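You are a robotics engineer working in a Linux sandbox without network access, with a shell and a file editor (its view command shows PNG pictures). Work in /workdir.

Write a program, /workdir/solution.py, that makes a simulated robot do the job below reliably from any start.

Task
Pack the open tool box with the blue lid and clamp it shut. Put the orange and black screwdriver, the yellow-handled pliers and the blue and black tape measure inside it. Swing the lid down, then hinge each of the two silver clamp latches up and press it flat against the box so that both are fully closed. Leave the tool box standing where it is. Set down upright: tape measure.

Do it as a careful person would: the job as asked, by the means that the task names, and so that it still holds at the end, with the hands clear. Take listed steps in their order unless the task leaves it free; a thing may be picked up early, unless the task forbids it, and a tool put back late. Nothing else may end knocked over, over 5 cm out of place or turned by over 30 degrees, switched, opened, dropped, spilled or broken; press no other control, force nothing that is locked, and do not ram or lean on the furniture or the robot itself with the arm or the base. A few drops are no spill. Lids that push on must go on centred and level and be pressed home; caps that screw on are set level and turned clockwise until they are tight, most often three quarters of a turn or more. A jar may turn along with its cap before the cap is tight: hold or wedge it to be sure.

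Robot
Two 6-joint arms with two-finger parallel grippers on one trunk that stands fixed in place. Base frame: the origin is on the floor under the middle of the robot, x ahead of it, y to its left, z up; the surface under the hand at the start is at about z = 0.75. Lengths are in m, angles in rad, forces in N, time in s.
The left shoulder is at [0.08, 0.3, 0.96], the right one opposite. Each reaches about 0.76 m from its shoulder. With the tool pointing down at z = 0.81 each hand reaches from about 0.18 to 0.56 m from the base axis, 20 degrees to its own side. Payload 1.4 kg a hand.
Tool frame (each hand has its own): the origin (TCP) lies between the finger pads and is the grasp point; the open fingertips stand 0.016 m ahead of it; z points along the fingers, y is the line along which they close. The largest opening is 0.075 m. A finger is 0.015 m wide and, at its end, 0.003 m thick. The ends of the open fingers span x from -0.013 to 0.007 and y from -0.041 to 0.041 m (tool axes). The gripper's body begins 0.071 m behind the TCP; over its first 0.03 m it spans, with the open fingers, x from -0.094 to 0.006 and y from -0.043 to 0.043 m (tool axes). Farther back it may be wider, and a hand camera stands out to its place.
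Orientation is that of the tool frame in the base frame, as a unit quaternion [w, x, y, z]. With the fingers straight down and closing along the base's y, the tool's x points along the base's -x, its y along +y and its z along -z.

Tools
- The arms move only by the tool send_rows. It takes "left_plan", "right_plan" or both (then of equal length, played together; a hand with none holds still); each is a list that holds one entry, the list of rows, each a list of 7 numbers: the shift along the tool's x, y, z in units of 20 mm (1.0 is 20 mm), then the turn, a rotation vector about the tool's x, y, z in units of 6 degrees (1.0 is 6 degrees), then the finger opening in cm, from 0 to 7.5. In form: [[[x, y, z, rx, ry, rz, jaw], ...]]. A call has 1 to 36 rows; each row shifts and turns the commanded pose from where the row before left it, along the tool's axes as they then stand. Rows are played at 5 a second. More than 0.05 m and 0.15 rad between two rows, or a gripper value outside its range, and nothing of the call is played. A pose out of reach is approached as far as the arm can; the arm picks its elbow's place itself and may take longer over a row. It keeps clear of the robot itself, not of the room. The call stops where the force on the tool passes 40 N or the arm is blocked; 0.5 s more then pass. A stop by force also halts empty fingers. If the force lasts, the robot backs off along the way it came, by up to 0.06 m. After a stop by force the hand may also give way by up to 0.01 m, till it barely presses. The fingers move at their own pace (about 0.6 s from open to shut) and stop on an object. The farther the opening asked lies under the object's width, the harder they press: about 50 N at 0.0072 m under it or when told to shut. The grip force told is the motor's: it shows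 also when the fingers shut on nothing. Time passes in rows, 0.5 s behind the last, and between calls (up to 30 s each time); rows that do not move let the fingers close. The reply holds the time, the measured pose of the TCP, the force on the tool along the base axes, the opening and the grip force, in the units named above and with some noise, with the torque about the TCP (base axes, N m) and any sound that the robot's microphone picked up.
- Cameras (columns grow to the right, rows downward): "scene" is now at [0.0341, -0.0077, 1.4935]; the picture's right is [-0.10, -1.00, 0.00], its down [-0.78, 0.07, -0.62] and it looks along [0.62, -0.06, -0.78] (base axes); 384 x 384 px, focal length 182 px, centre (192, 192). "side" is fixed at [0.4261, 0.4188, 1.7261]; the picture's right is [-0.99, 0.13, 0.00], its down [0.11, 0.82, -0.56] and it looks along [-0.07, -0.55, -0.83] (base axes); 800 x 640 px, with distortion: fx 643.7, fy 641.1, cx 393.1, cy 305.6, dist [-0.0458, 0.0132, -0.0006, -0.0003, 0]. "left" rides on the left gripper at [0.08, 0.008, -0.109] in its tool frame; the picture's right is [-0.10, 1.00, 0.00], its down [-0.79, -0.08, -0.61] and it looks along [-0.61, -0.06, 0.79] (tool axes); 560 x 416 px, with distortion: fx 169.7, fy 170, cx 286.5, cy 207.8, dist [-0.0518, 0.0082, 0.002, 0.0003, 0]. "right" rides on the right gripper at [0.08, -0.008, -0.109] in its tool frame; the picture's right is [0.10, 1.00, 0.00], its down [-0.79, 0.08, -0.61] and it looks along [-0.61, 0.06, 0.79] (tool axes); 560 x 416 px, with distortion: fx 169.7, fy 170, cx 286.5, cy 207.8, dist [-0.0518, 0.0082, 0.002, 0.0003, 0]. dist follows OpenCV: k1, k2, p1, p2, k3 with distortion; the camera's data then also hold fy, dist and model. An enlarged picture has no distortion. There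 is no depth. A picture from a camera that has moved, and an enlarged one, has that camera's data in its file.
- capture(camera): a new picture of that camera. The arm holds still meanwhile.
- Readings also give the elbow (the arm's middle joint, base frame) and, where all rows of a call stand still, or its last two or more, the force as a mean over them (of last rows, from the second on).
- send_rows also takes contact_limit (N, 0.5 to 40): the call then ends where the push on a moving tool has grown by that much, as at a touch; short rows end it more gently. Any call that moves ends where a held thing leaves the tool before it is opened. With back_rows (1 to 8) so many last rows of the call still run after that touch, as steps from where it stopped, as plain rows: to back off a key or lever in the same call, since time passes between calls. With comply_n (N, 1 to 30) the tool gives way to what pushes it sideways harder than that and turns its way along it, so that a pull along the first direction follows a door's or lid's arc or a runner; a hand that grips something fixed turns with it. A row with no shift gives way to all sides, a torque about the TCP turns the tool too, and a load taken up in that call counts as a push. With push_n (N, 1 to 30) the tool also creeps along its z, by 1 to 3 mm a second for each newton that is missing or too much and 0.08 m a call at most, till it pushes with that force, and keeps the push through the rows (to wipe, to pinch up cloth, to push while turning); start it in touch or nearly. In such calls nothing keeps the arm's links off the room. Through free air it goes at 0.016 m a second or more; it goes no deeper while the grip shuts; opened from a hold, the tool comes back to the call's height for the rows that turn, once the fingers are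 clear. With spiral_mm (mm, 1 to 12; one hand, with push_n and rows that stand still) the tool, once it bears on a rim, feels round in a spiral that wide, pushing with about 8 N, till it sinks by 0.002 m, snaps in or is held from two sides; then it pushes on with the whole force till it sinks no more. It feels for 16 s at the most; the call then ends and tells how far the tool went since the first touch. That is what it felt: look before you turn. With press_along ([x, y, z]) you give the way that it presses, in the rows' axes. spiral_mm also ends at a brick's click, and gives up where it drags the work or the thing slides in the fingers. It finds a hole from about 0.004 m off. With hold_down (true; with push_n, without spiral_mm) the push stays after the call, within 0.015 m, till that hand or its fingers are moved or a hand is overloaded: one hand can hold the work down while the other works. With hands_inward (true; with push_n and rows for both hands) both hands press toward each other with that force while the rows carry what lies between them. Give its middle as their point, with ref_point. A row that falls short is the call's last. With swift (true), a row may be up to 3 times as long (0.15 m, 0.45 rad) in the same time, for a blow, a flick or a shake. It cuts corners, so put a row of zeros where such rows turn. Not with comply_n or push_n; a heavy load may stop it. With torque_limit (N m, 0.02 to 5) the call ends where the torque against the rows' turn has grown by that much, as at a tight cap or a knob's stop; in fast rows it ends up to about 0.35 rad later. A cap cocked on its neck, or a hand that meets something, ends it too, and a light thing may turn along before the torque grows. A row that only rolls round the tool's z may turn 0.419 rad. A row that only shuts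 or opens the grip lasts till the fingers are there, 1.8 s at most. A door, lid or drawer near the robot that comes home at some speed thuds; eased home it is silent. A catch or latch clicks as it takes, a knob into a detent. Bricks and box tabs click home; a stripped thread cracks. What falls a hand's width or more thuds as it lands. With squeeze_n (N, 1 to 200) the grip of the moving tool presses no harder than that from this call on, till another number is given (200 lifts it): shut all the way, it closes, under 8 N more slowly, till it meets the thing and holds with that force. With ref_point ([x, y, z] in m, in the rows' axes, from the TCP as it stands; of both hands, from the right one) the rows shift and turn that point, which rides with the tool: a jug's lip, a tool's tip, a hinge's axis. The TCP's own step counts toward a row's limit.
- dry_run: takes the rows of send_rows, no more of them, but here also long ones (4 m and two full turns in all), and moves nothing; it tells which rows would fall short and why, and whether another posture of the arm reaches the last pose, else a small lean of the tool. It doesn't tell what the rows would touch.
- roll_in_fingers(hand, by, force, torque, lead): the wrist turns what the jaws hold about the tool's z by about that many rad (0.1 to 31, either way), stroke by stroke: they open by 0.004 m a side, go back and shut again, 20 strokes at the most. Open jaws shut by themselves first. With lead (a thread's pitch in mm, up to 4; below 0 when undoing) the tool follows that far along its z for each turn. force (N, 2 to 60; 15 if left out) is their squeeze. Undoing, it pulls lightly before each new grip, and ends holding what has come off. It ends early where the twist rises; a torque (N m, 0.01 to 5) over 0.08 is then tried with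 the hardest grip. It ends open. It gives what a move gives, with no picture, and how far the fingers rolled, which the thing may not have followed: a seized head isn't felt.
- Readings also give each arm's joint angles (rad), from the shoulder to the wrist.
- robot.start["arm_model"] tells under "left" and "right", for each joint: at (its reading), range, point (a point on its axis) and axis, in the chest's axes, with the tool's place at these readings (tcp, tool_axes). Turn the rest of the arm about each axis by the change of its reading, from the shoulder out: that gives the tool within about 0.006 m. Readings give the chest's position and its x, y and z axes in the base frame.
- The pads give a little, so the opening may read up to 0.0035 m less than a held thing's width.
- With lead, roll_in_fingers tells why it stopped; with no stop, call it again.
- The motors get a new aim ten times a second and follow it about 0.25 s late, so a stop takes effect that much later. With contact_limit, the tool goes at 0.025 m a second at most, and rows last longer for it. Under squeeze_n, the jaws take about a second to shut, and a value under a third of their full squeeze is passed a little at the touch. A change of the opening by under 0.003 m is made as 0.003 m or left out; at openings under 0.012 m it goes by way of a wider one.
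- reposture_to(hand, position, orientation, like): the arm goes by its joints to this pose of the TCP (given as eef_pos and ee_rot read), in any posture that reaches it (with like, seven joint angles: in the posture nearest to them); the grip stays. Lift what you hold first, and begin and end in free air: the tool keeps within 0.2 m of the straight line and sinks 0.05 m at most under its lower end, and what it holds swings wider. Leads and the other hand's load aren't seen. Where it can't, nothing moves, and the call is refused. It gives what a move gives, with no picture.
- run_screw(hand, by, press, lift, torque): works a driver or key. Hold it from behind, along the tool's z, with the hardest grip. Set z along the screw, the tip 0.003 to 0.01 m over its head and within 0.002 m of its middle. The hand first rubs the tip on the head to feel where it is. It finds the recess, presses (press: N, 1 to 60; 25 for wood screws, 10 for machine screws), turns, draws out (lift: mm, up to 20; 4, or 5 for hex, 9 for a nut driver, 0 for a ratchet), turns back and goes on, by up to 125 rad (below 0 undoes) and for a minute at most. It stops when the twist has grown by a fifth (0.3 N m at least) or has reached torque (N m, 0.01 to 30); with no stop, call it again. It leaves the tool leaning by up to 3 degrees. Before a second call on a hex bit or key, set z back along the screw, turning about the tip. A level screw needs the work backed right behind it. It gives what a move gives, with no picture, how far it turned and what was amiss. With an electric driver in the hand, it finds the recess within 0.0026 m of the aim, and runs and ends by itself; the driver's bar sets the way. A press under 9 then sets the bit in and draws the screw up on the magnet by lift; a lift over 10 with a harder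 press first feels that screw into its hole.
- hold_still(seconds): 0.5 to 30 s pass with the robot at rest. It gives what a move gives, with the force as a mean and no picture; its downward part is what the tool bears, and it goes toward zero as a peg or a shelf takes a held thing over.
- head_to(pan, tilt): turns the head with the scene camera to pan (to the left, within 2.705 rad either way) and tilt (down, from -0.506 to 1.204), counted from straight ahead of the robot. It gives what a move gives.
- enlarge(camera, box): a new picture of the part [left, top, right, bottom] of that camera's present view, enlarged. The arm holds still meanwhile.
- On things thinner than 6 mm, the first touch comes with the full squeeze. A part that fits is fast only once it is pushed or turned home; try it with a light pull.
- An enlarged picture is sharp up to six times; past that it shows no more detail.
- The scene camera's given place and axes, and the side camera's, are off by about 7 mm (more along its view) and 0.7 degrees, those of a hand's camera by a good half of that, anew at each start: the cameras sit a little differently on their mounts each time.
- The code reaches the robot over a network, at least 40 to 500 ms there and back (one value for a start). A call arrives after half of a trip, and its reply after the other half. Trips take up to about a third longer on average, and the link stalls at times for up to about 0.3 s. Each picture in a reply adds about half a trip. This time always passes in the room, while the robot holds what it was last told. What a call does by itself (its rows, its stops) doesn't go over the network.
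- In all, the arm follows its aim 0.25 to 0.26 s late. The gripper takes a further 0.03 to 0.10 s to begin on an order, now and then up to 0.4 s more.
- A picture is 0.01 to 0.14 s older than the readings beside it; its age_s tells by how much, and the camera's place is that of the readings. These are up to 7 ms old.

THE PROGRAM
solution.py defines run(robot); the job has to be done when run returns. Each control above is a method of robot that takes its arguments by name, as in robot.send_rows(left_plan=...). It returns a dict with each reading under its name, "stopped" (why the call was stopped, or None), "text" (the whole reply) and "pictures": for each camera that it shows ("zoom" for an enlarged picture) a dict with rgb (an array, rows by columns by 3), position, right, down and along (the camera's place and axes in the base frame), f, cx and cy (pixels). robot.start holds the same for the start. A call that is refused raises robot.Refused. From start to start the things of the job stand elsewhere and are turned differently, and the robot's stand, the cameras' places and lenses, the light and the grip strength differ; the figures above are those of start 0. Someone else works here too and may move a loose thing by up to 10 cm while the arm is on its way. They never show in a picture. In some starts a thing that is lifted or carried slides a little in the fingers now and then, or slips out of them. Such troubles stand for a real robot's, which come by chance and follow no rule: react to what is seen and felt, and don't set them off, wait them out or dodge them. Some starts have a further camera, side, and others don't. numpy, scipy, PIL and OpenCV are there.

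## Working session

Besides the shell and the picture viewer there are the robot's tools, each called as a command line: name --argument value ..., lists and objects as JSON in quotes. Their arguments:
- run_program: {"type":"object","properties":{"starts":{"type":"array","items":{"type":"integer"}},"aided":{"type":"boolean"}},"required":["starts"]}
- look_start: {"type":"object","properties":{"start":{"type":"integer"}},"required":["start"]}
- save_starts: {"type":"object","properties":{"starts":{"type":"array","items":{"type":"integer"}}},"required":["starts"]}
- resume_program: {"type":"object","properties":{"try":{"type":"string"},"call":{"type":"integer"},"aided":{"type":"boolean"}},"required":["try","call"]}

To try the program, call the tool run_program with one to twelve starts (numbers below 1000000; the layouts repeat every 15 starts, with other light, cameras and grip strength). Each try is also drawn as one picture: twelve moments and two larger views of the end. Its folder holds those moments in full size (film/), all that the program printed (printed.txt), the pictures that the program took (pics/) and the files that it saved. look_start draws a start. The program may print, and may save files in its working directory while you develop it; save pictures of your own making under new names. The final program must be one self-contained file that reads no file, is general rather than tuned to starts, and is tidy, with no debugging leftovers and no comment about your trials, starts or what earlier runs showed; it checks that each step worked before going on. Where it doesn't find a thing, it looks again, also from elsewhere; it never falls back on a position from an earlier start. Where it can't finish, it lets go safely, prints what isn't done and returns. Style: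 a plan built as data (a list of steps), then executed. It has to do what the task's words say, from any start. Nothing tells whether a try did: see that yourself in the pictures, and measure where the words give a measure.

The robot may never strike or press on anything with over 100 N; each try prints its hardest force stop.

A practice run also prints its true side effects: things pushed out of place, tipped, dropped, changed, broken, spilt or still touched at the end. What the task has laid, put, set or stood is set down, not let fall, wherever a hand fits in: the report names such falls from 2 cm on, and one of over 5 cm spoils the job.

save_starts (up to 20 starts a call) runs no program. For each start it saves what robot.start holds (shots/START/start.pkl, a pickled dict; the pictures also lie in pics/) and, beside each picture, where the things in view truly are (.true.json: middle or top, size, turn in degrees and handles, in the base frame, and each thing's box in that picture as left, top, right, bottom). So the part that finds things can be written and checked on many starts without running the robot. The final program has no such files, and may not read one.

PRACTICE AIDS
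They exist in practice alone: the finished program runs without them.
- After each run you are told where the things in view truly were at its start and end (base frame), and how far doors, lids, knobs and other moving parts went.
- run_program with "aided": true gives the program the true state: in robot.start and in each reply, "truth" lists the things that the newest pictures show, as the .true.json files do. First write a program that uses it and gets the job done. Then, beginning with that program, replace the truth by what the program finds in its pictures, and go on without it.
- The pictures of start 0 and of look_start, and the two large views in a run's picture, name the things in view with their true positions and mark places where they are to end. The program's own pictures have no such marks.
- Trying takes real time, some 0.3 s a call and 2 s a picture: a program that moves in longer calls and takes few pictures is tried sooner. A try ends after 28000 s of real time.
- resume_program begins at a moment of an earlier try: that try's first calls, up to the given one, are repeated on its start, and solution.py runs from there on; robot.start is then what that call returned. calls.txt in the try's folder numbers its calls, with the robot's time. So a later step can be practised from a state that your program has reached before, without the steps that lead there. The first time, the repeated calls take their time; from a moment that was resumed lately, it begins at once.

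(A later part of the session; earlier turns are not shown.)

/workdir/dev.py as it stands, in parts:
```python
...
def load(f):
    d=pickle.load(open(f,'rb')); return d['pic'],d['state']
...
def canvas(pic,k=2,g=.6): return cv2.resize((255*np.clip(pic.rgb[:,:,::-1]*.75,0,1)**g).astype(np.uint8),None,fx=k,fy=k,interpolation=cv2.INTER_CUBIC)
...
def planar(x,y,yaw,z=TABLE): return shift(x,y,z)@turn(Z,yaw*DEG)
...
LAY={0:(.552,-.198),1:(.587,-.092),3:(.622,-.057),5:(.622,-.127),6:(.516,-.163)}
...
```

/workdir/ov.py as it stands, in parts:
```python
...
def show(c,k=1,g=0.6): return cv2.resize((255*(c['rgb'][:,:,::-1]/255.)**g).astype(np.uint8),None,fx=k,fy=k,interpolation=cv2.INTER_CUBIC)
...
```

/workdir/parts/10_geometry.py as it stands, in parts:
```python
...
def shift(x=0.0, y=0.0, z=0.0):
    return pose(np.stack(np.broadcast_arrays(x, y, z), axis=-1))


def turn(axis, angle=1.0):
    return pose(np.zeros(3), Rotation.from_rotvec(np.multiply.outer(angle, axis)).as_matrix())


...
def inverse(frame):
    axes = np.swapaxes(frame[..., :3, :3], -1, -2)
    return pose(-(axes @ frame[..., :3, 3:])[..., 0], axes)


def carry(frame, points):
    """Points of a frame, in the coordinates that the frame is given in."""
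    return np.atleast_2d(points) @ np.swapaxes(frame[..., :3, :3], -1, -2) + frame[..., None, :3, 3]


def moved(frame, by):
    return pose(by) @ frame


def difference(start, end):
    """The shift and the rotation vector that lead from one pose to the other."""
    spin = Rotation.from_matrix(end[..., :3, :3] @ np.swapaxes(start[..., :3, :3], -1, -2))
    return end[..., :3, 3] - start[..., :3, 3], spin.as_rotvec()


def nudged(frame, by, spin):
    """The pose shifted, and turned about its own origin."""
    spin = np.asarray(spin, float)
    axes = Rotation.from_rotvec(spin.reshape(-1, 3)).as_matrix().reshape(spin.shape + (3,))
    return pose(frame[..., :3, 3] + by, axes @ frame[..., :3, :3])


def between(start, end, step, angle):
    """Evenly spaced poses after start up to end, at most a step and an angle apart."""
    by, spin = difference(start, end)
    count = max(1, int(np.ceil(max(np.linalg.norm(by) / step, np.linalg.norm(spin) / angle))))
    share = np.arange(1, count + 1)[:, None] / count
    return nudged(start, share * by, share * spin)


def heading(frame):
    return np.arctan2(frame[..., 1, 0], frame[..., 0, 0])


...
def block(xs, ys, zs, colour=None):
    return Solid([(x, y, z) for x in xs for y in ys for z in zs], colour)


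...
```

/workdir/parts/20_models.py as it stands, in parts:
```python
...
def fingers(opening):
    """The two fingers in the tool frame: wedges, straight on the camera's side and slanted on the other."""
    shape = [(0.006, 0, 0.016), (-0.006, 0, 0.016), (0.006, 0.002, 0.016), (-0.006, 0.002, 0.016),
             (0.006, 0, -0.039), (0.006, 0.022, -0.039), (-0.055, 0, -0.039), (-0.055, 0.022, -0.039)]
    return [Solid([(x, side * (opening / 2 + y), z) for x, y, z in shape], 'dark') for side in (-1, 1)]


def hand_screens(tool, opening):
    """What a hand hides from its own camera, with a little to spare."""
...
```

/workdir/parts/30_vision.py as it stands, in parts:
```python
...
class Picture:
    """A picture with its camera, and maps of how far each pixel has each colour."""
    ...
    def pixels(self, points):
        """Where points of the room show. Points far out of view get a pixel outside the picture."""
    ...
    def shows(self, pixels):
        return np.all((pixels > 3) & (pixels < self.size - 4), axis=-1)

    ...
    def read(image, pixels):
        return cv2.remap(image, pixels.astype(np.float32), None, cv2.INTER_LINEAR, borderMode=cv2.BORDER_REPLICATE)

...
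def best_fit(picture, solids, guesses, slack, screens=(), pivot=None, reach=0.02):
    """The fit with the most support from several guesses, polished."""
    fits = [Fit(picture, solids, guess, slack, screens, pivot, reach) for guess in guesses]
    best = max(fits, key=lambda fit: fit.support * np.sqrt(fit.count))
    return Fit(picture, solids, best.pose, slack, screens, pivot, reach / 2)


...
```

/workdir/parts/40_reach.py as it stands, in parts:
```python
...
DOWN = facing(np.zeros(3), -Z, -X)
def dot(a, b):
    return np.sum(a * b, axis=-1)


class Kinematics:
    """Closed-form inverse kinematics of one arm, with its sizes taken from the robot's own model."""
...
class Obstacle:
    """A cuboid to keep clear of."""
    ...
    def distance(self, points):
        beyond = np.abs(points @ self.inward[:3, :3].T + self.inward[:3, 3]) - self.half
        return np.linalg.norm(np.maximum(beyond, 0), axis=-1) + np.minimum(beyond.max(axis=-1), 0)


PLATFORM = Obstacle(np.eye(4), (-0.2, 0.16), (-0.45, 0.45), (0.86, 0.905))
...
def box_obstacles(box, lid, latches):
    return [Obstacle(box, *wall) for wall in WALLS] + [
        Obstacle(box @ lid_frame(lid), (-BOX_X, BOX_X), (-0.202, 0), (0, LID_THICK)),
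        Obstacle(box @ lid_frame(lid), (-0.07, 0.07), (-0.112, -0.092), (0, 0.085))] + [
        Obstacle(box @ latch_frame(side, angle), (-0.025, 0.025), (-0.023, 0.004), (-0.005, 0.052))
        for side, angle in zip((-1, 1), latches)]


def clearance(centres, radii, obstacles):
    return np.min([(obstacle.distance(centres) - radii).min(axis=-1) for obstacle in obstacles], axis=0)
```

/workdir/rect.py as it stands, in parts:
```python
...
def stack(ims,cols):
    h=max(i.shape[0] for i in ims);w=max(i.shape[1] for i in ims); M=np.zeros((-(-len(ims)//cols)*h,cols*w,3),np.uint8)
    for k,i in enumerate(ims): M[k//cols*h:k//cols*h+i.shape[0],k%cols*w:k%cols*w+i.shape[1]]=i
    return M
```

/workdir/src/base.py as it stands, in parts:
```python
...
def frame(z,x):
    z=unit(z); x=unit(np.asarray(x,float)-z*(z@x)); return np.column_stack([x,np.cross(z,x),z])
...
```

```bash
cd /workdir && cat > parts/50_arm.py <<'E'


# ---------------------------------------------------------------------------------------------
# The arms
# ---------------------------------------------------------------------------------------------

class Trouble(Exception):
    """Something did not go as planned. The step is taken up again from what is seen."""


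class Arm:
    """One arm with its camera. Poses given to it are true ones: it allows for the error of its readings."""

    def __init__(self, robot, side):
        start = robot.start
        self.robot, self.side = robot, side
        self.kinematics = Kinematics(start['arm_model'][side], np.array(start['chest position']))
        self.take(start)
        self.aim, self.jaw = self.reading, WIDE
        self.error, self.lag = np.zeros((2, 3)), np.zeros((2, 3))
        self.mount = inverse(self.reading) @ Picture(start['pictures'][side]).camera
        self.mount_error, self.mount_support = np.eye(4), 0.0
        self.load = np.zeros((0, 4))
        outward = np.sign(self.kinematics.base[1])
        self.rest = pose(self.kinematics.base + [0.29, 0.04 * outward, 0.05]) @ DOWN

    def take(self, reply):
        w, x, y, z = reply[self.side + '_ee_rot']
        self.reading = pose(reply[self.side + '_eef_pos'], Rotation.from_quat([x, y, z, w]).as_matrix())
        self.opening, self.text = float(reply[self.side + '_opening']), reply.get('text', '')

    @property
    def pose(self):
        return nudged(self.reading, *self.error)

    def as_read(self, tool):
        return nudged(tool, *-self.error)

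    def margin(self, tool):
        return self.kinematics.margin(self.as_read(tool))

    def room(self, tool, obstacles, opening, ground=TABLE):
        """The least distance from the arm and its load to the obstacles, and from its bulk to the ground."""
        centres, radii = self.kinematics.balls(tool, opening)
        above = np.where(radii > 0.009, centres[..., 2] - radii - ground + 0.01, 1).min(axis=-1)
        room = np.minimum(above, clearance(centres, radii, obstacles))
        if len(self.load):
            room = np.minimum(room, clearance(carry(tool, self.load[:, :3]), self.load[:, 3], obstacles))
        return room

    def rating(self, tool, obstacles, opening, allowance=0.0):
        """1 or more where a pose has ample reach and room, below 0 where it cannot be taken."""
        return np.minimum(self.margin(tool) / 0.25, (self.room(tool, obstacles, opening) + allowance) / 0.015)

    def play(self, aims, **options):
        """Sends one row for each commanded pose."""
        heard = ''
        for first in range(0, len(aims), 36):
            chunk = np.array([self.aim, *aims[first:first + 36]])
            by, spin = (np.einsum('ni,nij->nj', step, chunk[:-1, :3, :3])
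                        for step in difference(chunk[:-1], chunk[1:]))
            rows = np.column_stack([by / 0.02, spin / (6 * DEG), np.full(len(by), min(100 * self.jaw, 7.5))])
            reply = self.robot.send_rows(**{self.side + '_plan': [rows.tolist()]}, **options)
            self.take(reply)
            heard += self.text
            if reply['stopped']:
                self.aim, self.lag = self.reading, np.zeros((2, 3))
                raise Trouble(f'the {self.side} arm stopped: {reply["stopped"]}')
            self.aim = chunk[-1]
        self.text = heard

    def move(self, *goals, step=0.03):
        """Goes through the goals in straight lines, by at most a step in each row."""
        aims = [self.aim]
        for goal in goals:
            aims.extend(between(aims[-1], nudged(self.as_read(goal), *self.lag), step, min(0.13, 8 * step)))
        self.play(aims[1:])

    def settle(self, goal, tolerance=0.0015, rounds=4, weights=(1, 1, 1)):
        """Aims beyond the goal until the soft joints have really brought the hand there."""
        for _ in range(rounds):
            by, spin = difference(self.pose, goal)
            by = by * weights
            if np.linalg.norm(by) < tolerance and np.linalg.norm(spin) < 10 * tolerance:
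                break
            self.lag = np.clip(self.lag + 0.9 * np.array([by, spin]), [[-0.03], [-0.15]], [[0.03], [0.15]])
            self.move(goal, step=0.02)

    def grip(self, opening, force=200, rows=3):
        self.jaw = opening
        self.play([self.aim] * rows, squeeze_n=force)

    def look(self, zoom=None):
        """A picture from the hand, with its camera where it is believed to be."""
        reply = (self.robot.capture(camera=self.side) if zoom is None
                 else self.robot.enlarge(camera=self.side, box=zoom))
        picture = Picture(next(iter(reply['pictures'].values())))
        self.reading = picture.camera @ inverse(self.mount)
        picture.camera = self.pose @ self.mount_error @ self.mount
        return picture

    def screens(self):
        return hand_screens(self.pose, self.opening)

    def find_mount(self):
        """Finds out how the camera really sits on the hand, from where the open fingers show."""
        picture = self.look(zoom=[180, 140, 380, 290])
        fit = Fit(picture, fingers(self.opening), self.pose, [0.005] * 3 + [0] * 3, reach=0.012)
        if fit.support > self.mount_support:
            self.mount_support = fit.support
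            self.mount_error = inverse(fit.pose) @ self.pose @ self.mount_error

    def sight(self, solids, frame, screens=()):
        """Corrects the error of the readings by how a thing of known place shows. Gives the picture."""
        picture, screens = self.look(), self.screens() + list(screens)
        about = pose(picture.eye)
        spins = 4 * DEG * np.vstack([np.zeros(3), np.eye(3), -np.eye(3)])
        guesses = nudged(about, np.zeros(3), spins) @ inverse(about) @ frame
        wrist = carry(self.pose, self.kinematics.wrist)[0]
        fit = best_fit(picture, solids, guesses, [0.01] * 3 + [0.06] * 3, screens, wrist, reach=0.03)
        correction = frame @ inverse(fit.pose)
        error = np.array(difference(self.reading, correction @ self.pose))
        picture.sighted = (fit.support > 0.4 and fit.count > 30
                           and np.linalg.norm(error[0]) < 0.05 and np.linalg.norm(error[1]) < 12 * DEG)
        if picture.sighted:
            self.error, picture.camera = error, correction @ picture.camera
        return picture
E
cat > parts/60_planning.py <<'E'


# ---------------------------------------------------------------------------------------------
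# Planning
# ---------------------------------------------------------------------------------------------

def search(cost, bounds, count=1500, rounds=9):
    """The cheapest point within the bounds that a narrowing random search finds, and its cost."""
    random = np.random.default_rng(0)
    low, high = np.array(bounds, float).T
    points = random.uniform(low, high, (count, len(low)))
    costs = cost(points)
    for narrowing in 0.15 * 0.72 ** np.arange(rounds):
        best = np.argsort(costs)[:max(3, count // 60)]
        tries = np.repeat(points[best], 14, axis=0)
        tries = np.clip(tries + narrowing * (high - low) * random.normal(size=tries.shape), low, high)
        points, costs = np.vstack([points[best], tries]), np.append(costs[best], cost(tries))
    return points[costs.argmin()], costs.min()


def shortfall(*ratings):
    """A cost that grows as ratings fall below ample."""
    return sum(np.maximum(1.4 - rating, 0) ** 2 for rating in ratings)


def route(arm, start, goal, obstacles, opening):
    """Poses that lead from start to goal: up and out, across above the table's clutter, down and in."""
    share = np.linspace(0, 1, 11)[1:, None]

    def paths(points):
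        first, last = (nudged(end, part[:, :3], part[:, 3:] @ np.eye(3)[:2])[:, None]
                       for end, part in ((start, points[:, :5]), (goal, points[:, 5:10])))
        by, spin = difference(first, last)
        long_way = points[:, None, 13:] > 0.8
        spin = spin * np.where(long_way, 1 - 2 * np.pi / np.linalg.norm(spin + 1e-9, axis=2, keepdims=True), 1)
        across = nudged(first, share * by + np.sin(np.pi * share) * points[:, None, 10:13], share * spin)
        legs = [nudged(a, *(share[1::2] * d for d in difference(a, b))) for a, b in ((start, first), (last, goal))]
        return np.concatenate([legs[0], across, legs[1]], axis=1), np.linalg.norm(spin[:, 0], axis=1)

    def cost(points):
        poses, spin = paths(points)
        ground = TABLE + np.array([0.0] * 4 + [0.07] * 11 + [0.0] * 5)
        room = arm.room(poses, obstacles, opening, ground[:, None])
        room = np.minimum(room, np.where(ground > TABLE, poses[..., 2, 3] - ground, 1))
        length = np.linalg.norm(np.diff(poses[..., :3, 3], axis=1), axis=2).sum(axis=1)
        length += np.linalg.norm(points[:, :3], axis=1) / 5
        turning = spin + np.abs(points[:, [3, 4, 8, 9]]).sum(axis=1)
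        return shortfall(arm.margin(poses) / 0.15, room / 0.025).sum(axis=1) + 12 * length + 0.8 * turning

    via = [(-0.06, 0.06), (-0.06, 0.06), (0, 0.2), (-0.35, 0.35), (-0.35, 0.35)]
    best, _ = search(cost, via + via + [(-0.12, 0.12), (-0.12, 0.12), (0, 0.12), (0, 1)], count=240, rounds=11)
    path = paths(best[None])[0][0]
    ends = np.array([start, goal])
    if (arm.margin(path).min() < min(arm.margin(ends).min(), 0.05) - 0.05
            or arm.room(path, obstacles, opening).min() < min(arm.room(ends, obstacles, opening).min(), 0.005) - 0.005):
        raise Trouble(f'no clear way for the {arm.side} arm')
    return path


def grasps(thing, points):
    """The tool's pose in the thing's frame as it closes, and as it holds, from (flip, tilt, lean, along)."""
    flip, tilt, lean, along = points[:, :4].T
    hand = turn(Y, tilt) @ turn(Z, np.pi * (flip > 0)) @ shift(z=0.016) @ DOWN
    tips = shift(along, 0, thing.tip_height + 0.005 * np.abs(np.sin(tilt)))
    if not thing.upright:
        held = tips @ turn(X, lean) @ hand
        return held, held
    # Flat sides line up with the pads, so the closing fingers rock the thing onto its outer edge.
    edge = shift(0, -np.sign(lean) * thing.width / 2, 0)
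    return edge @ turn(X, lean) @ inverse(edge) @ tips @ hand, tips @ hand


def grasp_bounds(thing):
    return [(-1, 1), (-45 * DEG, 45 * DEG), (-thing.lean, thing.lean), (-0.006, 0.006)]


@dataclass
class Transfer:
    """A way to move a thing: the grasp in its frame, and where it is to rest and the tool to be for that."""
    arm: Arm
    grasp: np.ndarray
    held: np.ndarray
    rest: np.ndarray
    release: np.ndarray
    rating: float
    cost: float


def plan_transfer(arm, thing, place, obstacles, area, bounds, extra):
    """The best grasp of a thing, together with a resting pose within bounds of (x, y) in the area's frame.

    extra(rests) gives a further rating of resting poses and a cost for them.
    """
    balls = np.array(thing.balls)

    def judge(points):
        grasp, held = grasps(thing, points)
        x, y, yaw, rock = points[:, 4:].T
        rest = area @ shift(x, y) @ turn(Z, yaw)
        release = rest @ shift(z=0.015) @ turn(X, rock) @ shift(z=-0.015) @ held
        rest_rating, rest_cost = extra(rest)
        ratings = [arm.rating(place @ grasp, obstacles, thing.opening, 0.008 * thing.upright),
                   arm.rating(release, obstacles, thing.width + 0.016),
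                   arm.margin(moved(release, 0.12 * Z)) / 0.25 + 0.7,
                   clearance(carry(rest, balls[:, :3]), balls[:, 3], obstacles) / 0.015, rest_rating]
        style = 0.3 * points[:, 1] ** 2 + 0.03 * (rock / thing.rock) ** 2 + 0.03 * (points[:, 2] / thing.lean) ** 2
        return grasp, held, rest, release, np.min(ratings, axis=0), shortfall(*ratings) + style + rest_cost

    best, _ = search(lambda points: judge(points)[-1],
                     grasp_bounds(thing) + bounds + [(-4, 4), (-thing.rock, thing.rock)], count=2400)
    return Transfer(arm, *(value[0] for value in judge(best[None])))
E
cat > t.py <<'E'
from dev import *
for f in('50_arm','60_planning'): exec(open('parts/%s.py'%f).read())
class R: start=start(0)
arms=[Arm(R,s) for s in('left','right')]
rel={SCREWDRIVER:shift(-.23,-.144)@turn(Z,-np.pi/2),PLIERS:shift(-.236,.2)@turn(Z,-np.pi/2),TAPE:shift(-.2305,0)@turn(Z,-np.pi/2)}
spots={SCREWDRIVER:(.06,.055),PLIERS:(.03,-.03),TAPE:(-.14,0)}
def ob(t,p):
    b=np.array(t.balls); return Obstacle(p,*zip((b[:,:3]-b[:,3:]).min(0),(b[:,:3]+b[:,3:]).max(0)))
def uv(B,T): l=inverse(B)@T; return l[:2,3].round(3),round(heading(l)/DEG)
ims=[]
for s in LAY:
    B=planar(*LAY[s],-45); places={t:B@r for t,r in rel.items()}
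    for th in (SCREWDRIVER,PLIERS,PLIERS,TAPE):
        obs=box_obstacles(B,LID_OPEN,(LATCH_OPEN,)*2)+[PLATFORM]+[ob(t,p) for t,p in places.items() if t is not th]
        mid=np.array(th.balls)[:,:3].mean(0); t0=time.time()
        def extra(rest): return 9*np.ones(len(rest)),60*((carry(inverse(B)@rest,mid)[:,0,:2]-spots[th])**2).sum(1)
        T=min((plan_transfer(a,th,places[th],obs,B@shift(z=.004),[(-.19,.19),(-.09,.09)],extra) for a in arms),key=lambda t:t.cost); kind='direct'
        if T.rating<.7:
            g=grasps(th,np.array([(f,t*DEG,0,0) for f in(-1,1) for t in(-10,25)]))[0]
            def extra(rest): return arms[1].rating(rest[:,None]@g,obs,th.opening).reshape(-1,2,2).min(2).max(1),0
            T=min((plan_transfer(a,th,places[th],obs,B,[(-.24,.05),(-.3,-.15)],extra) for a in arms),key=lambda t:t.cost); kind='stage'
        z=(inverse(places[th])@places[th]@T.grasp)[:3,2]
        print(s,th.name,kind,T.arm.side,'rating %.2f cost %.2f'%(T.rating,T.cost),'tool z in thing',z.round(2),'rest',*uv(B,T.rest),'%.1fs'%(time.time()-t0))
        a=T.arm; t0=time.time(); hover=places[th]@T.grasp@shift(z=-.07-.04*th.upright)
        for nm,p,q,w in(('in',a.rest,hover,th.opening),('carry',moved(places[th]@T.grasp,.025*Z),moved(T.release,.03*Z),th.width),('out',moved(T.release,.04*Z),a.rest,th.width+.016)):
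            b=np.array(th.balls); a.load=np.c_[carry(inverse(T.held),b[:,:3]),b[:,3]] if nm=='carry' else np.zeros((0,4))
            try:
                path=route(a,p,q,obs,w); print('     ',nm,'margin %.2f room %.3f top %.2f len %.2f'%(a.margin(path).min(),a.room(path,obs,w).min(),path[:,2,3].max(),np.linalg.norm(np.diff(path[:,:3,3],axis=0),axis=1).sum()),end='')
            except Trouble as e: print('     ',nm,e,end='')
        print(' %.1fs'%(time.time()-t0)); places[th]=T.rest
E
time python3 t.py
```

```text
0 screwdriver direct right rating 1.15 cost 0.21 tool z in thing [-0.59 -0.14 -0.8 ] rest [0.112 0.041] 172 1.7sTraceback (most recent call last):
  File "/workdir/t.py", line 28, in <module>
    path=route(a,p,q,obs,w); print('     ',nm,'margin %.2f room %.3f top %.2f len %.2f'%(a.margin(path).min(),a.room(path,obs,w).min(),path[:,2,3].max(),np.linalg.norm(np.diff(path[:,:3,3],axis=0),axis=1).sum()),end='')
  File "<string>", line 51, in route
  File "<string>", line 12, in search
  File "<string>", line 41, in cost
  File "<string>", line 33, in paths
  File "<string>", line 62, in difference
  File "scipy/spatial/transform/_rotation.pyx", line 1128, in scipy.spatial.transform._rotation.Rotation.from_matrix
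ValueError: Expected `matrix` to have shape (3, 3) or (N, 3, 3), got (240, 1, 3, 3)

real	0m2.127s
user	0m2.173s
sys	0m0.120s
```

```bash
cd /workdir && python3 - <<'E'
p='/workdir/parts/10_geometry.py'; s=open(p).read()
s=s.replace('''    spin = Rotation.from_matrix(end[..., :3, :3] @ np.swapaxes(start[..., :3, :3], -1, -2))
    return end[..., :3, 3] - start[..., :3, 3], spin.as_rotvec()''','''    by, axes = end[..., :3, 3] - start[..., :3, 3], end[..., :3, :3] @ np.swapaxes(start[..., :3, :3], -1, -2)
    return by, Rotation.from_matrix(axes.reshape(-1, 3, 3)).as_rotvec().reshape(by.shape)''')
open(p,'w').write(s)
E
time python3 t.py
```

```text
0 screwdriver direct right rating 1.15 cost 0.21 tool z in thing [-0.59 -0.14 -0.8 ] rest [0.112 0.041] 172 1.4s
      in margin 0.15 room -0.027 top 1.02 len 0.32      carry margin 0.42 room 0.006 top 0.99 len 0.59      out margin 0.07 room 0.033 top 1.01 len 0.38 2.3s
0 pliers stage left rating 0.66 cost 0.60 tool z in thing [-0.22  0.07 -0.97] rest [-0.24  -0.178] 137 5.4s
      in margin 0.13 room -0.024 top 1.01 len 0.36      carry margin 0.39 room 0.015 top 0.95 len 0.58      out margin 0.07 room 0.024 top 1.01 len 0.55 2.4s
0 pliers direct right rating 1.11 cost 0.17 tool z in thing [-0.09 -0.03 -1.  ] rest [-0.024 -0.023] 163 1.4s
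      in margin 0.14 room 0.028 top 1.01 len 0.29      carry margin 0.33 room 0.024 top 0.93 len 0.44      out margin 0.07 room 0.021 top 1.01 len 0.33 2.3s
0 tape measure stage right rating 0.87 cost 0.31 tool z in thing [-0.09  0.34 -0.94] rest [-0.    -0.281] 155 5.4s
      in margin 0.15 room 0.053 top 1.01 len 0.35      carry margin 0.41 room 0.024 top 0.94 len 0.49      out margin 0.07 room 0.099 top 1.01 len 0.18 2.3s
1 screwdriver direct right rating 1.38 cost 0.17 tool z in thing [-0.61 -0.1  -0.78] rest [0.113 0.047] -178 1.4s
      in margin 0.14 room 0.001 top 1.01 len 0.35      carry margin 0.24 room 0.019 top 0.93 len 0.55      out margin 0.07 room 0.033 top 1.01 len 0.45 2.4s
1 pliers stage left rating 0.97 cost 0.22 tool z in thing [-0.1   0.07 -0.99] rest [-0.238 -0.239] 139 5.5s
      in margin 0.14 room 0.010 top 1.01 len 0.33      carry margin 0.33 room 0.027 top 0.91 len 0.58      out margin 0.07 room 0.041 top 1.03 len 0.51 2.4s
1 pliers direct right rating 1.02 cost 0.47 tool z in thing [-0.17  0.   -0.99] rest [-0.053 -0.018] 176 1.4s
      in margin 0.14 room 0.022 top 1.01 len 0.34      carry margin 0.23 room 0.016 top 0.94 len 0.45      out margin 0.07 room 0.018 top 1.01 len 0.47 2.4s
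1 tape measure stage left rating 0.87 cost 0.31 tool z in thing [ 0.08  0.34 -0.94] rest [-0.24 -0.21] -50 5.2s
      in margin 0.14 room 0.054 top 1.01 len 0.27      carry margin 0.31 room 0.023 top 0.87 len 0.24      out margin 0.07 room 0.045 top 1.01 len 0.44 2.2s
3 screwdriver direct right rating 1.11 cost 0.60 tool z in thing [-0.71 -0.12 -0.7 ] rest [0.054 0.053] -177 1.4s
      in margin 0.14 room 0.036 top 1.01 len 0.37      carry margin 0.28 room 0.023 top 0.93 len 0.54      out margin 0.07 room 0.029 top 1.01 len 0.50 2.3s
3 pliers stage left rating 0.76 cost 0.46 tool z in thing [-0.25  0.07 -0.96] rest [-0.205 -0.256] 139 5.5s
      in margin 0.11 room -0.014 top 1.01 len 0.33      carry margin 0.21 room 0.021 top 0.92 len 0.65      out margin 0.07 room 0.048 top 1.01 len 0.47 2.5s
3 pliers stage right rating 2.02 cost 0.00 tool z in thing [ 0. -0. -1.] rest [-0.225 -0.231] 167 5.7s
      in margin 0.14 room 0.066 top 1.01 len 0.32      carry margin 0.55 room 0.049 top 0.86 len 0.16      out margin 0.07 room 0.055 top 1.01 len 0.34 2.4s
3 tape measure direct left rating 0.80 cost 0.55 tool z in thing [-0.39  0.31 -0.86] rest [-0.127 -0.015] -178 1.4s
      in margin 0.13 room 0.047 top 1.01 len 0.26      carry margin 0.43 room 0.024 top 0.97 len 0.37      out margin 0.07 room 0.031 top 1.03 len 0.41 2.4s
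5 screwdriver direct right rating 1.33 cost 0.25 tool z in thing [-0.63 -0.12 -0.77] rest [0.088 0.043] 177 1.4s
      in margin 0.14 room 0.036 top 1.01 len 0.30      carry margin 0.33 room 0.024 top 0.95 len 0.56      out margin 0.07 room 0.031 top 1.03 len 0.47 2.4s
5 pliers stage left rating 0.54 cost 0.79 tool z in thing [-0.29  0.07 -0.96] rest [-0.229 -0.243] 165 5.5s
      in margin 0.12 room -0.030 top 1.01 len 0.35      carry margin 0.17 room 0.013 top 0.93 len 0.63      out margin 0.07 room 0.049 top 1.01 len 0.51 2.5s
5 pliers direct right rating 0.85 cost 0.51 tool z in thing [-0.35  0.01 -0.94] rest [-0.04  -0.022] 178 1.5s
      in margin 0.13 room 0.009 top 1.01 len 0.32      carry margin 0.21 room 0.016 top 0.94 len 0.46      out margin 0.07 room 0.017 top 1.01 len 0.47 2.5s
5 tape measure stage left rating 0.87 cost 0.32 tool z in thing [-0.13  0.34 -0.93] rest [-0.24  -0.179] 144 5.4s
      in margin 0.14 room 0.053 top 1.01 len 0.31      carry margin 0.48 room 0.024 top 0.86 len 0.20      out margin 0.07 room 0.034 top 1.01 len 0.46 2.4s
6 screwdriver direct right rating 0.75 cost 0.62 tool z in thing [-0.64 -0.16 -0.75] rest [0.111 0.048] 177 1.4s
      in margin 0.12 room -0.030 top 1.02 len 0.43      carry no clear way for the right arm      out margin 0.07 room 0.030 top 1.01 len 0.36 2.4s
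6 pliers stage left rating 0.94 cost 0.46 tool z in thing [-0.06  0.07 -1.  ] rest [-0.239 -0.167] 135 5.7s
      in margin 0.14 room 0.014 top 1.01 len 0.31      carry margin 0.38 room 0.018 top 0.98 len 0.61      out margin 0.07 room 0.017 top 1.01 len 0.55 2.5s
6 pliers direct right rating 1.01 cost 0.38 tool z in thing [-0.36  0.02 -0.93] rest [-0.02  -0.022] 175 1.5s
      in margin 0.14 room 0.010 top 1.01 len 0.43      carry margin 0.21 room 0.019 top 0.96 len 0.46      out margin 0.07 room 0.020 top 1.01 len 0.36 2.4s
6 tape measure direct left rating 0.71 cost 1.19 tool z in thing [ 0.29  0.33 -0.9 ] rest [-0.145  0.034] 3 1.4s
      in margin 0.15 room 0.050 top 1.01 len 0.30      carry margin 0.21 room 0.011 top 0.97 len 0.41      out margin 0.07 room 0.030 top 1.01 len 0.46 2.3s
real	1m52.835s
user	1m51.931s
sys	0m1.075s
```

```bash
cd /workdir && python3 - <<'E'
p='/workdir/parts/60_planning.py'; s=open(p).read()
i=s.index('def plan_transfer')
s=s[:i]+'''def plan_transfer(arm, thing, place, obstacles, area, bounds, merit):
    """The best grasp of a thing at its place, together with a resting pose within bounds in the area's frame.

    Without a place, any grasp will do. merit(rests) gives a further rating and a cost of resting poses.
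    """
    balls = np.array(thing.balls)

    def judge(points):
        grasp, held = grasps(thing, points)
        x, y, yaw, rock = points[:, 4:].T
        rest = area @ shift(x, y) @ turn(Z, yaw)
        release = rest @ shift(z=0.015) @ turn(X, rock) @ shift(z=-0.015) @ held
        rest_rating, rest_cost = merit(rest)
        ratings = [arm.rating(release, obstacles, thing.width + 0.016),
                   arm.margin(moved(release, 0.12 * Z)) / 0.25 + 0.7,
                   clearance(carry(rest, balls[:, :3]), balls[:, 3], obstacles) / 0.015, rest_rating]
        if place is not None:
            ratings.append(arm.rating(place @ grasp, obstacles, thing.opening, 0.01 * thing.upright))
        style = 0.2 * points[:, 1] ** 2 + 0.03 * (rock / thing.rock) ** 2 + 0.03 * (points[:, 2] / thing.lean) ** 2
        return grasp, held, rest, release, np.min(ratings, axis=0), shortfall(*ratings) + style + rest_cost

    best, _ = search(lambda points: judge(points)[-1],
                     grasp_bounds(thing) + bounds + [(-4, 4), (-thing.rock, thing.rock)], count=2400)
    return Transfer(arm, *(value[0] for value in judge(best[None])))


def plan_packing(arms, thing, place, obstacles, box, spot, reserved, bare):
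    """A transfer into the box or, where no grasp serves both ends, to the table for a better grasp.

    spot: where in the box the thing's middle would best lie. reserved: room kept for other things.
    bare(points) tells where the table is free.
    """
    balls = np.array(thing.balls)

    def cheapest(start, area, bounds, merit):
        return min((plan_transfer(arm, thing, start, obstacles, area, bounds, merit) for arm in arms),
                   key=lambda transfer: transfer.cost)

    def in_box(rest):
        centres = carry(rest, balls[:, :3])
        off_spot = centres.mean(axis=1) - carry(box, [*spot, 0])
        return 1 + clearance(centres, balls[:, 3], reserved) / 0.03, 40 * dot(off_spot[:, :2], off_spot[:, :2])

    floor, inside = box @ shift(z=WALL), [(-BOX_X, BOX_X), (-BOX_Y, BOX_Y)]
    direct = cheapest(place, floor, inside, in_box)
    if direct.rating > 0.7:
        return direct
    second = cheapest(None, floor, inside, in_box)

    def on_table(rest):
        rating = second.arm.rating(rest @ second.grasp, obstacles, thing.opening) - 0.4
        return np.minimum(rating, 2 - 8 * (1 - bare(carry(rest, balls[:, :3] * [1.2, 2, 0]))).mean(axis=1)), 0

    staged = cheapest(place, box, [(-0.26, 0.1), (-0.32, -0.14)], on_table)
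    return staged if min(staged.rating, second.rating) > direct.rating + 0.15 else direct
'''
open(p,'w').write(s)
p='/workdir/parts/40_reach.py'; s=open(p).read()
s=s.replace('''def clearance(centres, radii, obstacles):
    return np.min([(obstacle.distance(centres) - radii).min(axis=-1) for obstacle in obstacles], axis=0)''','''def thing_obstacles(thing, place):
    groups = [[solid.corners for solid in thing.solids if (solid.colour is None) == plain] for plain in (False, True)]
    return [Obstacle(place, *zip(corners.min(axis=0), corners.max(axis=0)))
            for corners in (np.vstack(group) for group in groups if group)]


def clearance(centres, radii, obstacles):
    least = np.ones(centres.shape[:-2])
    for obstacle in obstacles:
        least = np.minimum(least, (obstacle.distance(centres) - radii).min(axis=-1))
    return least''')
open(p,'w').write(s)
p='/workdir/parts/50_arm.py'; s=open(p).read()
s=s.replace("[0.29, 0.04 * outward, 0.05]) @ DOWN","[0.31, 0.04 * outward, 0.04]) @ turn(Y, -15 * DEG) @ DOWN")
open(p,'w').write(s)
E
cat > t.py <<'E'
from dev import *
for f in('50_arm','60_planning'): exec(open('parts/%s.py'%f).read())
class R: start=start(0)
arms=[Arm(R,s) for s in('left','right')]
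rel={SCREWDRIVER:shift(-.23,-.144)@turn(Z,-np.pi/2),PLIERS:shift(-.236,.2)@turn(Z,-np.pi/2),TAPE:shift(-.2305,0)@turn(Z,-np.pi/2)}
spots={SCREWDRIVER:(.05,.06),PLIERS:(.04,-.03),TAPE:(-.135,-.01)}
def uv(B,T): l=inverse(B)@T; return l[:2,3].round(3),round(heading(l)/DEG)
for s in map(int,sys.argv[1:]):
    B=planar(*LAY[s],-45); places={t:B@r for t,r in rel.items()}
    for th in (SCREWDRIVER,PLIERS,TAPE):
      for n in range(3):
        obs=box_obstacles(B,LID_OPEN,(LATCH_OPEN,)*2)+[PLATFORM]+[o for t,p in places.items() if t is not th for o in thing_obstacles(t,p)]
        t0=time.time(); res=[] if th is TAPE else [Obstacle(B,(-.19,-.085),(-.06,.03),(-.1,.1))]
        T=plan_packing(arms,th,places[th],obs,B,spots[th],res,lambda p:np.ones(p.shape[:-1]))
        print(s,th.name,T.arm.side,'rating %.2f cost %.2f'%(T.rating,T.cost),'tool z in thing',T.grasp[:3,2].round(2),'rest',*uv(B,T.rest),'%.1fs'%(time.time()-t0))
        a=T.arm; t0=time.time(); hover=moved(places[th]@T.grasp,.035*Z)
        for nm,p,q,w in(('in',a.rest,hover,th.opening),('carry',moved(places[th]@T.grasp,.025*Z),moved(T.release,.02*Z),th.width),('out',moved(T.release,.04*Z),a.rest,th.width+.016)):
            b=np.array(th.balls); a.load=np.c_[carry(inverse(T.held),b[:,:3]),b[:,3]] if nm=='carry' else np.zeros((0,4))
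            try:
                path=route(a,p,q,obs,w); print('     ',nm,'margin %.2f room %.3f top %.2f len %.2f'%(a.margin(path).min(),a.room(path,obs,w).min(),path[:,2,3].max(),np.linalg.norm(np.diff(path[:,:3,3],axis=0),axis=1).sum()),end='')
            except Trouble as e: print('     ',nm,e,end='')
        print(' %.1fs'%(time.time()-t0)); places[th]=T.rest
        if T.rest[2,3]>.752: break
E
export OMP_NUM_THREADS=1 OPENBLAS_NUM_THREADS=1; (python3 t.py 0 1 3 > v/o1.txt 2>&1 &  python3 t.py 5 6 > v/o2.txt 2>&1; wait); cat v/o1.txt v/o2.txt
```

```text
0 screwdriver right rating 1.14 cost 0.18 tool z in thing [-0.58 -0.12 -0.8 ] rest [0.116 0.038] 172 1.7s
      in margin 0.33 room -0.003 top 1.00 len 0.34      carry margin 0.44 room 0.006 top 0.99 len 0.60      out margin 0.38 room 0.033 top 1.00 len 0.35 2.7s
0 pliers right rating -0.21 cost 2.70 tool z in thing [-0.49  0.05 -0.87] rest [ 0.016 -0.021] 175 4.8s
      in margin -0.08 room -0.011 top 1.00 len 0.63      carry margin 0.08 room 0.001 top 0.96 len 0.66      out margin 0.30 room 0.026 top 1.00 len 0.31 2.8s
0 tape measure right rating 1.00 cost 0.19 tool z in thing [-0.09  0.34 -0.94] rest [-0.135 -0.01 ] -176 1.7s
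      in margin 0.41 room 0.005 top 1.00 len 0.43      carry margin 0.26 room 0.021 top 0.97 len 0.38      out margin 0.38 room 0.032 top 1.00 len 0.30 2.8s
1 screwdriver right rating 1.36 cost 0.14 tool z in thing [-0.62 -0.11 -0.77] rest [0.108 0.05 ] -171 1.7s
      in margin 0.41 room 0.025 top 1.00 len 0.38      carry margin 0.34 room 0.019 top 0.94 len 0.57      out margin 0.38 room 0.031 top 1.00 len 0.43 2.7s
1 pliers left rating 0.97 cost 0.21 tool z in thing [-0.1   0.07 -0.99] rest [-0.217 -0.209] 131 5.1s
      in margin 0.20 room 0.010 top 1.00 len 0.34      carry margin 0.34 room 0.027 top 0.92 len 0.59      out margin 0.36 room 0.033 top 1.01 len 0.48 2.9s
1 pliers right rating 0.91 cost 0.39 tool z in thing [ 0.65  0.04 -0.76] rest [ 0.044 -0.018] 9 1.7s
      in margin 0.38 room 0.034 top 1.00 len 0.34      carry margin 0.22 room 0.016 top 0.95 len 0.50      out margin 0.21 room 0.019 top 1.00 len 0.44 2.9s
1 tape measure right rating 0.99 cost 0.24 tool z in thing [-0.25  0.33 -0.91] rest [-0.119 -0.032] -92 1.8s
      in margin 0.20 room 0.005 top 1.00 len 0.53      carry margin 0.20 room 0.023 top 0.96 len 0.36      out margin 0.38 room 0.031 top 1.00 len 0.37 3.0s
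3 screwdriver right rating 1.11 cost 0.38 tool z in thing [-0.69 -0.11 -0.72] rest [0.053 0.042] 178 1.7s
      in margin 0.41 room 0.030 top 1.00 len 0.40      carry margin 0.28 room 0.022 top 0.96 len 0.56      out margin 0.33 room 0.029 top 1.00 len 0.48 2.8s
3 pliers left rating 0.50 cost 1.27 tool z in thing [-0.25  0.07 -0.96] rest [-0.214 -0.225] 149 5.3s
      in margin 0.15 room 0.007 top 1.00 len 0.36      carry margin 0.21 room 0.020 top 0.93 len 0.61      out margin 0.38 room 0.038 top 1.00 len 0.45 3.0s
3 pliers left rating 0.72 cost 0.95 tool z in thing [-0.71  0.04 -0.71] rest [ 0.007 -0.022] -180 1.7s
      in margin 0.36 room 0.039 top 1.00 len 0.45      carry margin 0.19 room 0.011 top 0.95 len 0.56      out margin 0.20 room 0.018 top 1.02 len 0.61 2.8s
3 tape measure left rating 0.94 cost 0.61 tool z in thing [-0.36  0.32 -0.88] rest [-0.133  0.005] -179 1.8s
      in margin 0.38 room 0.005 top 1.00 len 0.29      carry margin 0.40 room 0.023 top 0.97 len 0.37      out margin 0.38 room 0.033 top 1.00 len 0.39 3.0s
5 screwdriver right rating 1.37 cost 0.16 tool z in thing [-0.65 -0.1  -0.75] rest [0.091 0.045] 178 1.7s
      in margin 0.42 room 0.030 top 1.00 len 0.34      carry margin 0.34 room 0.022 top 0.95 len 0.56      out margin 0.37 room 0.030 top 1.00 len 0.44 2.7s
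5 pliers left rating 0.54 cost 0.78 tool z in thing [-0.29  0.07 -0.96] rest [-0.246 -0.22 ] 131 4.8s
      in margin 0.09 room -0.001 top 1.00 len 0.36      carry margin 0.20 room 0.014 top 0.91 len 0.59      out margin 0.38 room 0.038 top 1.00 len 0.51 2.7s
5 pliers right rating 1.07 cost 0.20 tool z in thing [-0.45 -0.02 -0.89] rest [ 0.01  -0.018] 174 1.6s
      in margin 0.37 room 0.054 top 1.00 len 0.34      carry margin 0.21 room 0.019 top 0.95 len 0.50      out margin 0.23 room 0.022 top 1.00 len 0.45 2.7s
5 tape measure right rating 0.98 cost 0.37 tool z in thing [-0.29  0.33 -0.9 ] rest [-0.119 -0.033] -91 1.7s
      in margin 0.37 room 0.005 top 1.00 len 0.50      carry margin 0.40 room 0.023 top 0.96 len 0.39      out margin 0.27 room 0.030 top 1.04 len 0.39 2.9s
6 screwdriver right rating 0.80 cost 0.53 tool z in thing [-0.64 -0.16 -0.75] rest [0.083 0.035] 170 1.6s
      in no clear way for the right arm      carry no clear way for the right arm      out margin 0.38 room 0.033 top 1.00 len 0.32 2.8s
6 pliers left rating 0.94 cost 0.55 tool z in thing [-0.    0.07 -1.  ] rest [-0.26 -0.14] 135 5.2s
      in margin 0.43 room 0.015 top 1.00 len 0.32      carry margin 0.42 room 0.015 top 0.94 len 0.50      out margin 0.38 room 0.016 top 1.00 len 0.51 2.9s
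6 pliers right rating 1.19 cost 0.17 tool z in thing [-0.44 -0.05 -0.9 ] rest [ 0.006 -0.017] 170 1.8s
      in margin 0.23 room 0.010 top 1.00 len 0.46      carry margin 0.28 room 0.020 top 0.95 len 0.49      out margin 0.38 room 0.020 top 1.00 len 0.34 3.0s
6 tape measure right rating 1.00 cost 0.20 tool z in thing [-0.07  0.34 -0.94] rest [-0.137 -0.012] -160 1.8s
      in margin 0.34 room 0.005 top 1.00 len 0.50      carry margin 0.39 room 0.020 top 0.97 len 0.37      out margin 0.38 room 0.034 top 1.00 len 0.32 3.0s
```

```bash
cd /workdir && cat > t3.py <<'E'
from dev import *
ims=[]
M=[block((-.14,.16),(-.4,.4),(.88,.9),'dark')]
for s,c,k in((6,'side',1.2),(0,'side',1.2),(1,'scene',2),(21,'side',1.2)):
    P=Picture(start(s)['pictures'][c]); im=canvas(P,k,.5)
    for a,b in M[0].edge_ends:
        q=(P.pixels(np.linspace(a,b,30))+.5)*k
        for x in q: cv2.circle(im,(int(x[0]),int(x[1])),1,(0,255,255),-1)
    ims.append(im)
cv2.imwrite('v/a.png',stack(ims,2))
E
python3 t3.py
```

```text
(no output)
```

View /workdir/v/a.png

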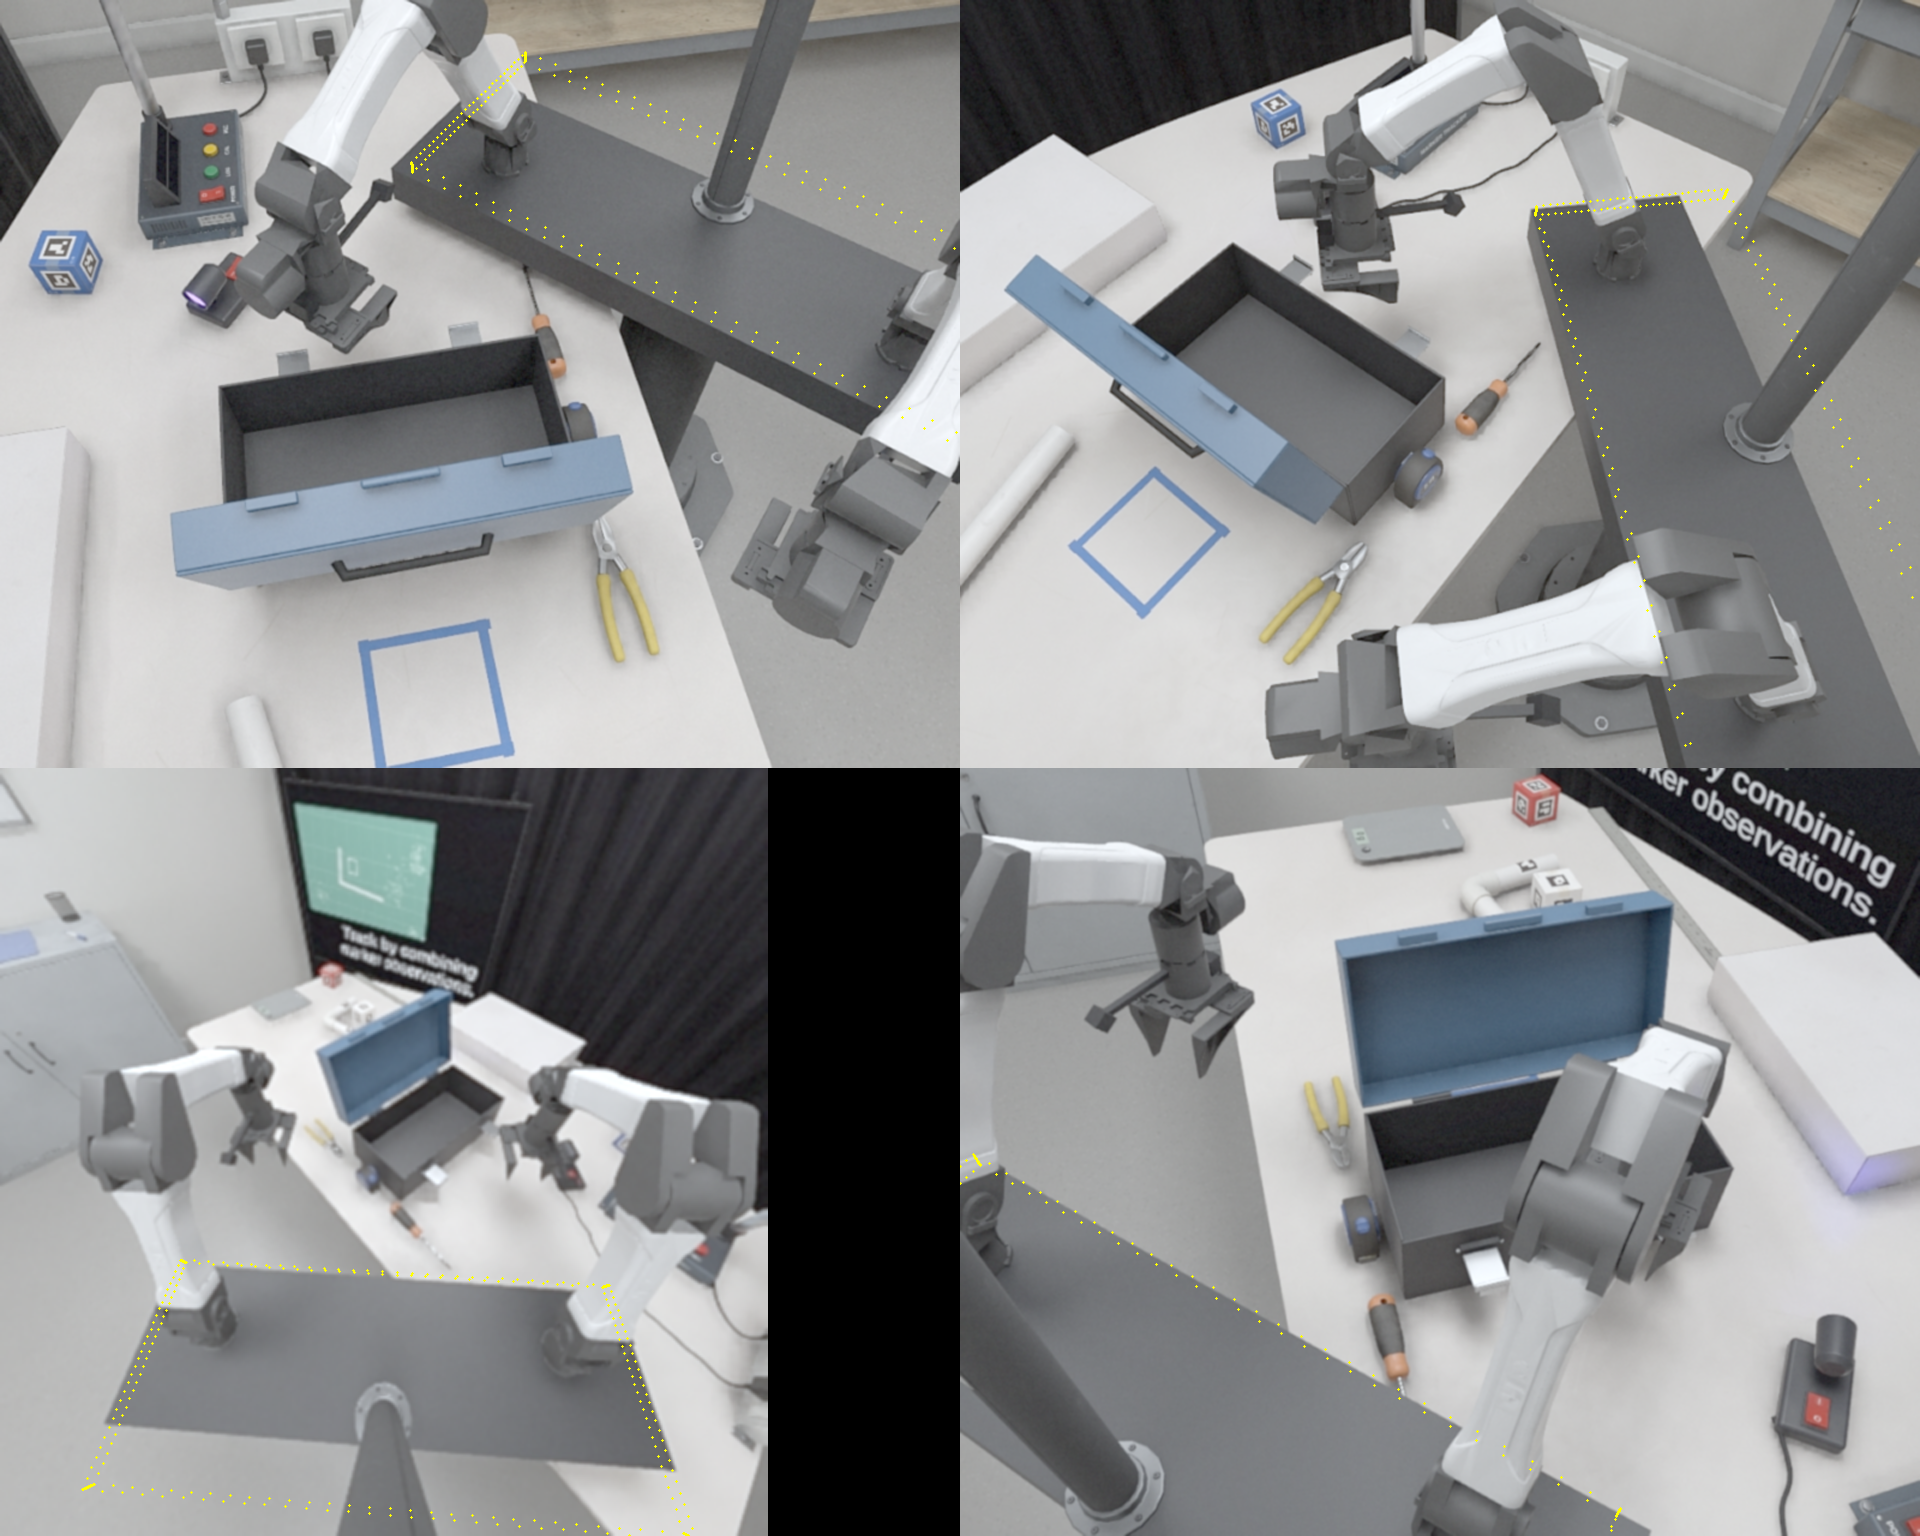

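```bash
cd /workdir && cat > t3.py <<'E'
from dev import *
Ps=[Picture(start(s)['pictures']['side']) for s in range(0,30)]+[Picture(start(s)['pictures']['scene']) for s in range(0,6)]
def score(p):
    M=[block((p[0],p[1]),(-p[2],p[2]),(p[3],p[4]),'dark')]; t=0
    for P in Ps:
        F=Fit(P,M,np.eye(4),[.002]*3+[.006]*3,pivot=P.eye,reach=.02); t+=F.support*F.count
    return t
p=np.array([-.06,.175,.42,.82,.885])
for d in(.012,.006):
  for it in range(2):
    for k in range(5):
        c=[p+d*j*np.eye(5)[k] for j in(-1,0,1)]; sc=[score(x) for x in c]; p=c[int(np.argmax(sc))]
    print(p,max(sc))
E
time python3 t3.py
```

```text
[-0.06   0.175  0.408  0.82   0.885] 1586.0
[-0.06   0.175  0.408  0.82   0.885] 1586.0
[-0.06   0.175  0.414  0.82   0.885] 1598.0
[-0.06   0.175  0.414  0.82   0.885] 1598.0
real	0m18.411s
user	0m17.892s
sys	0m0.650s
```

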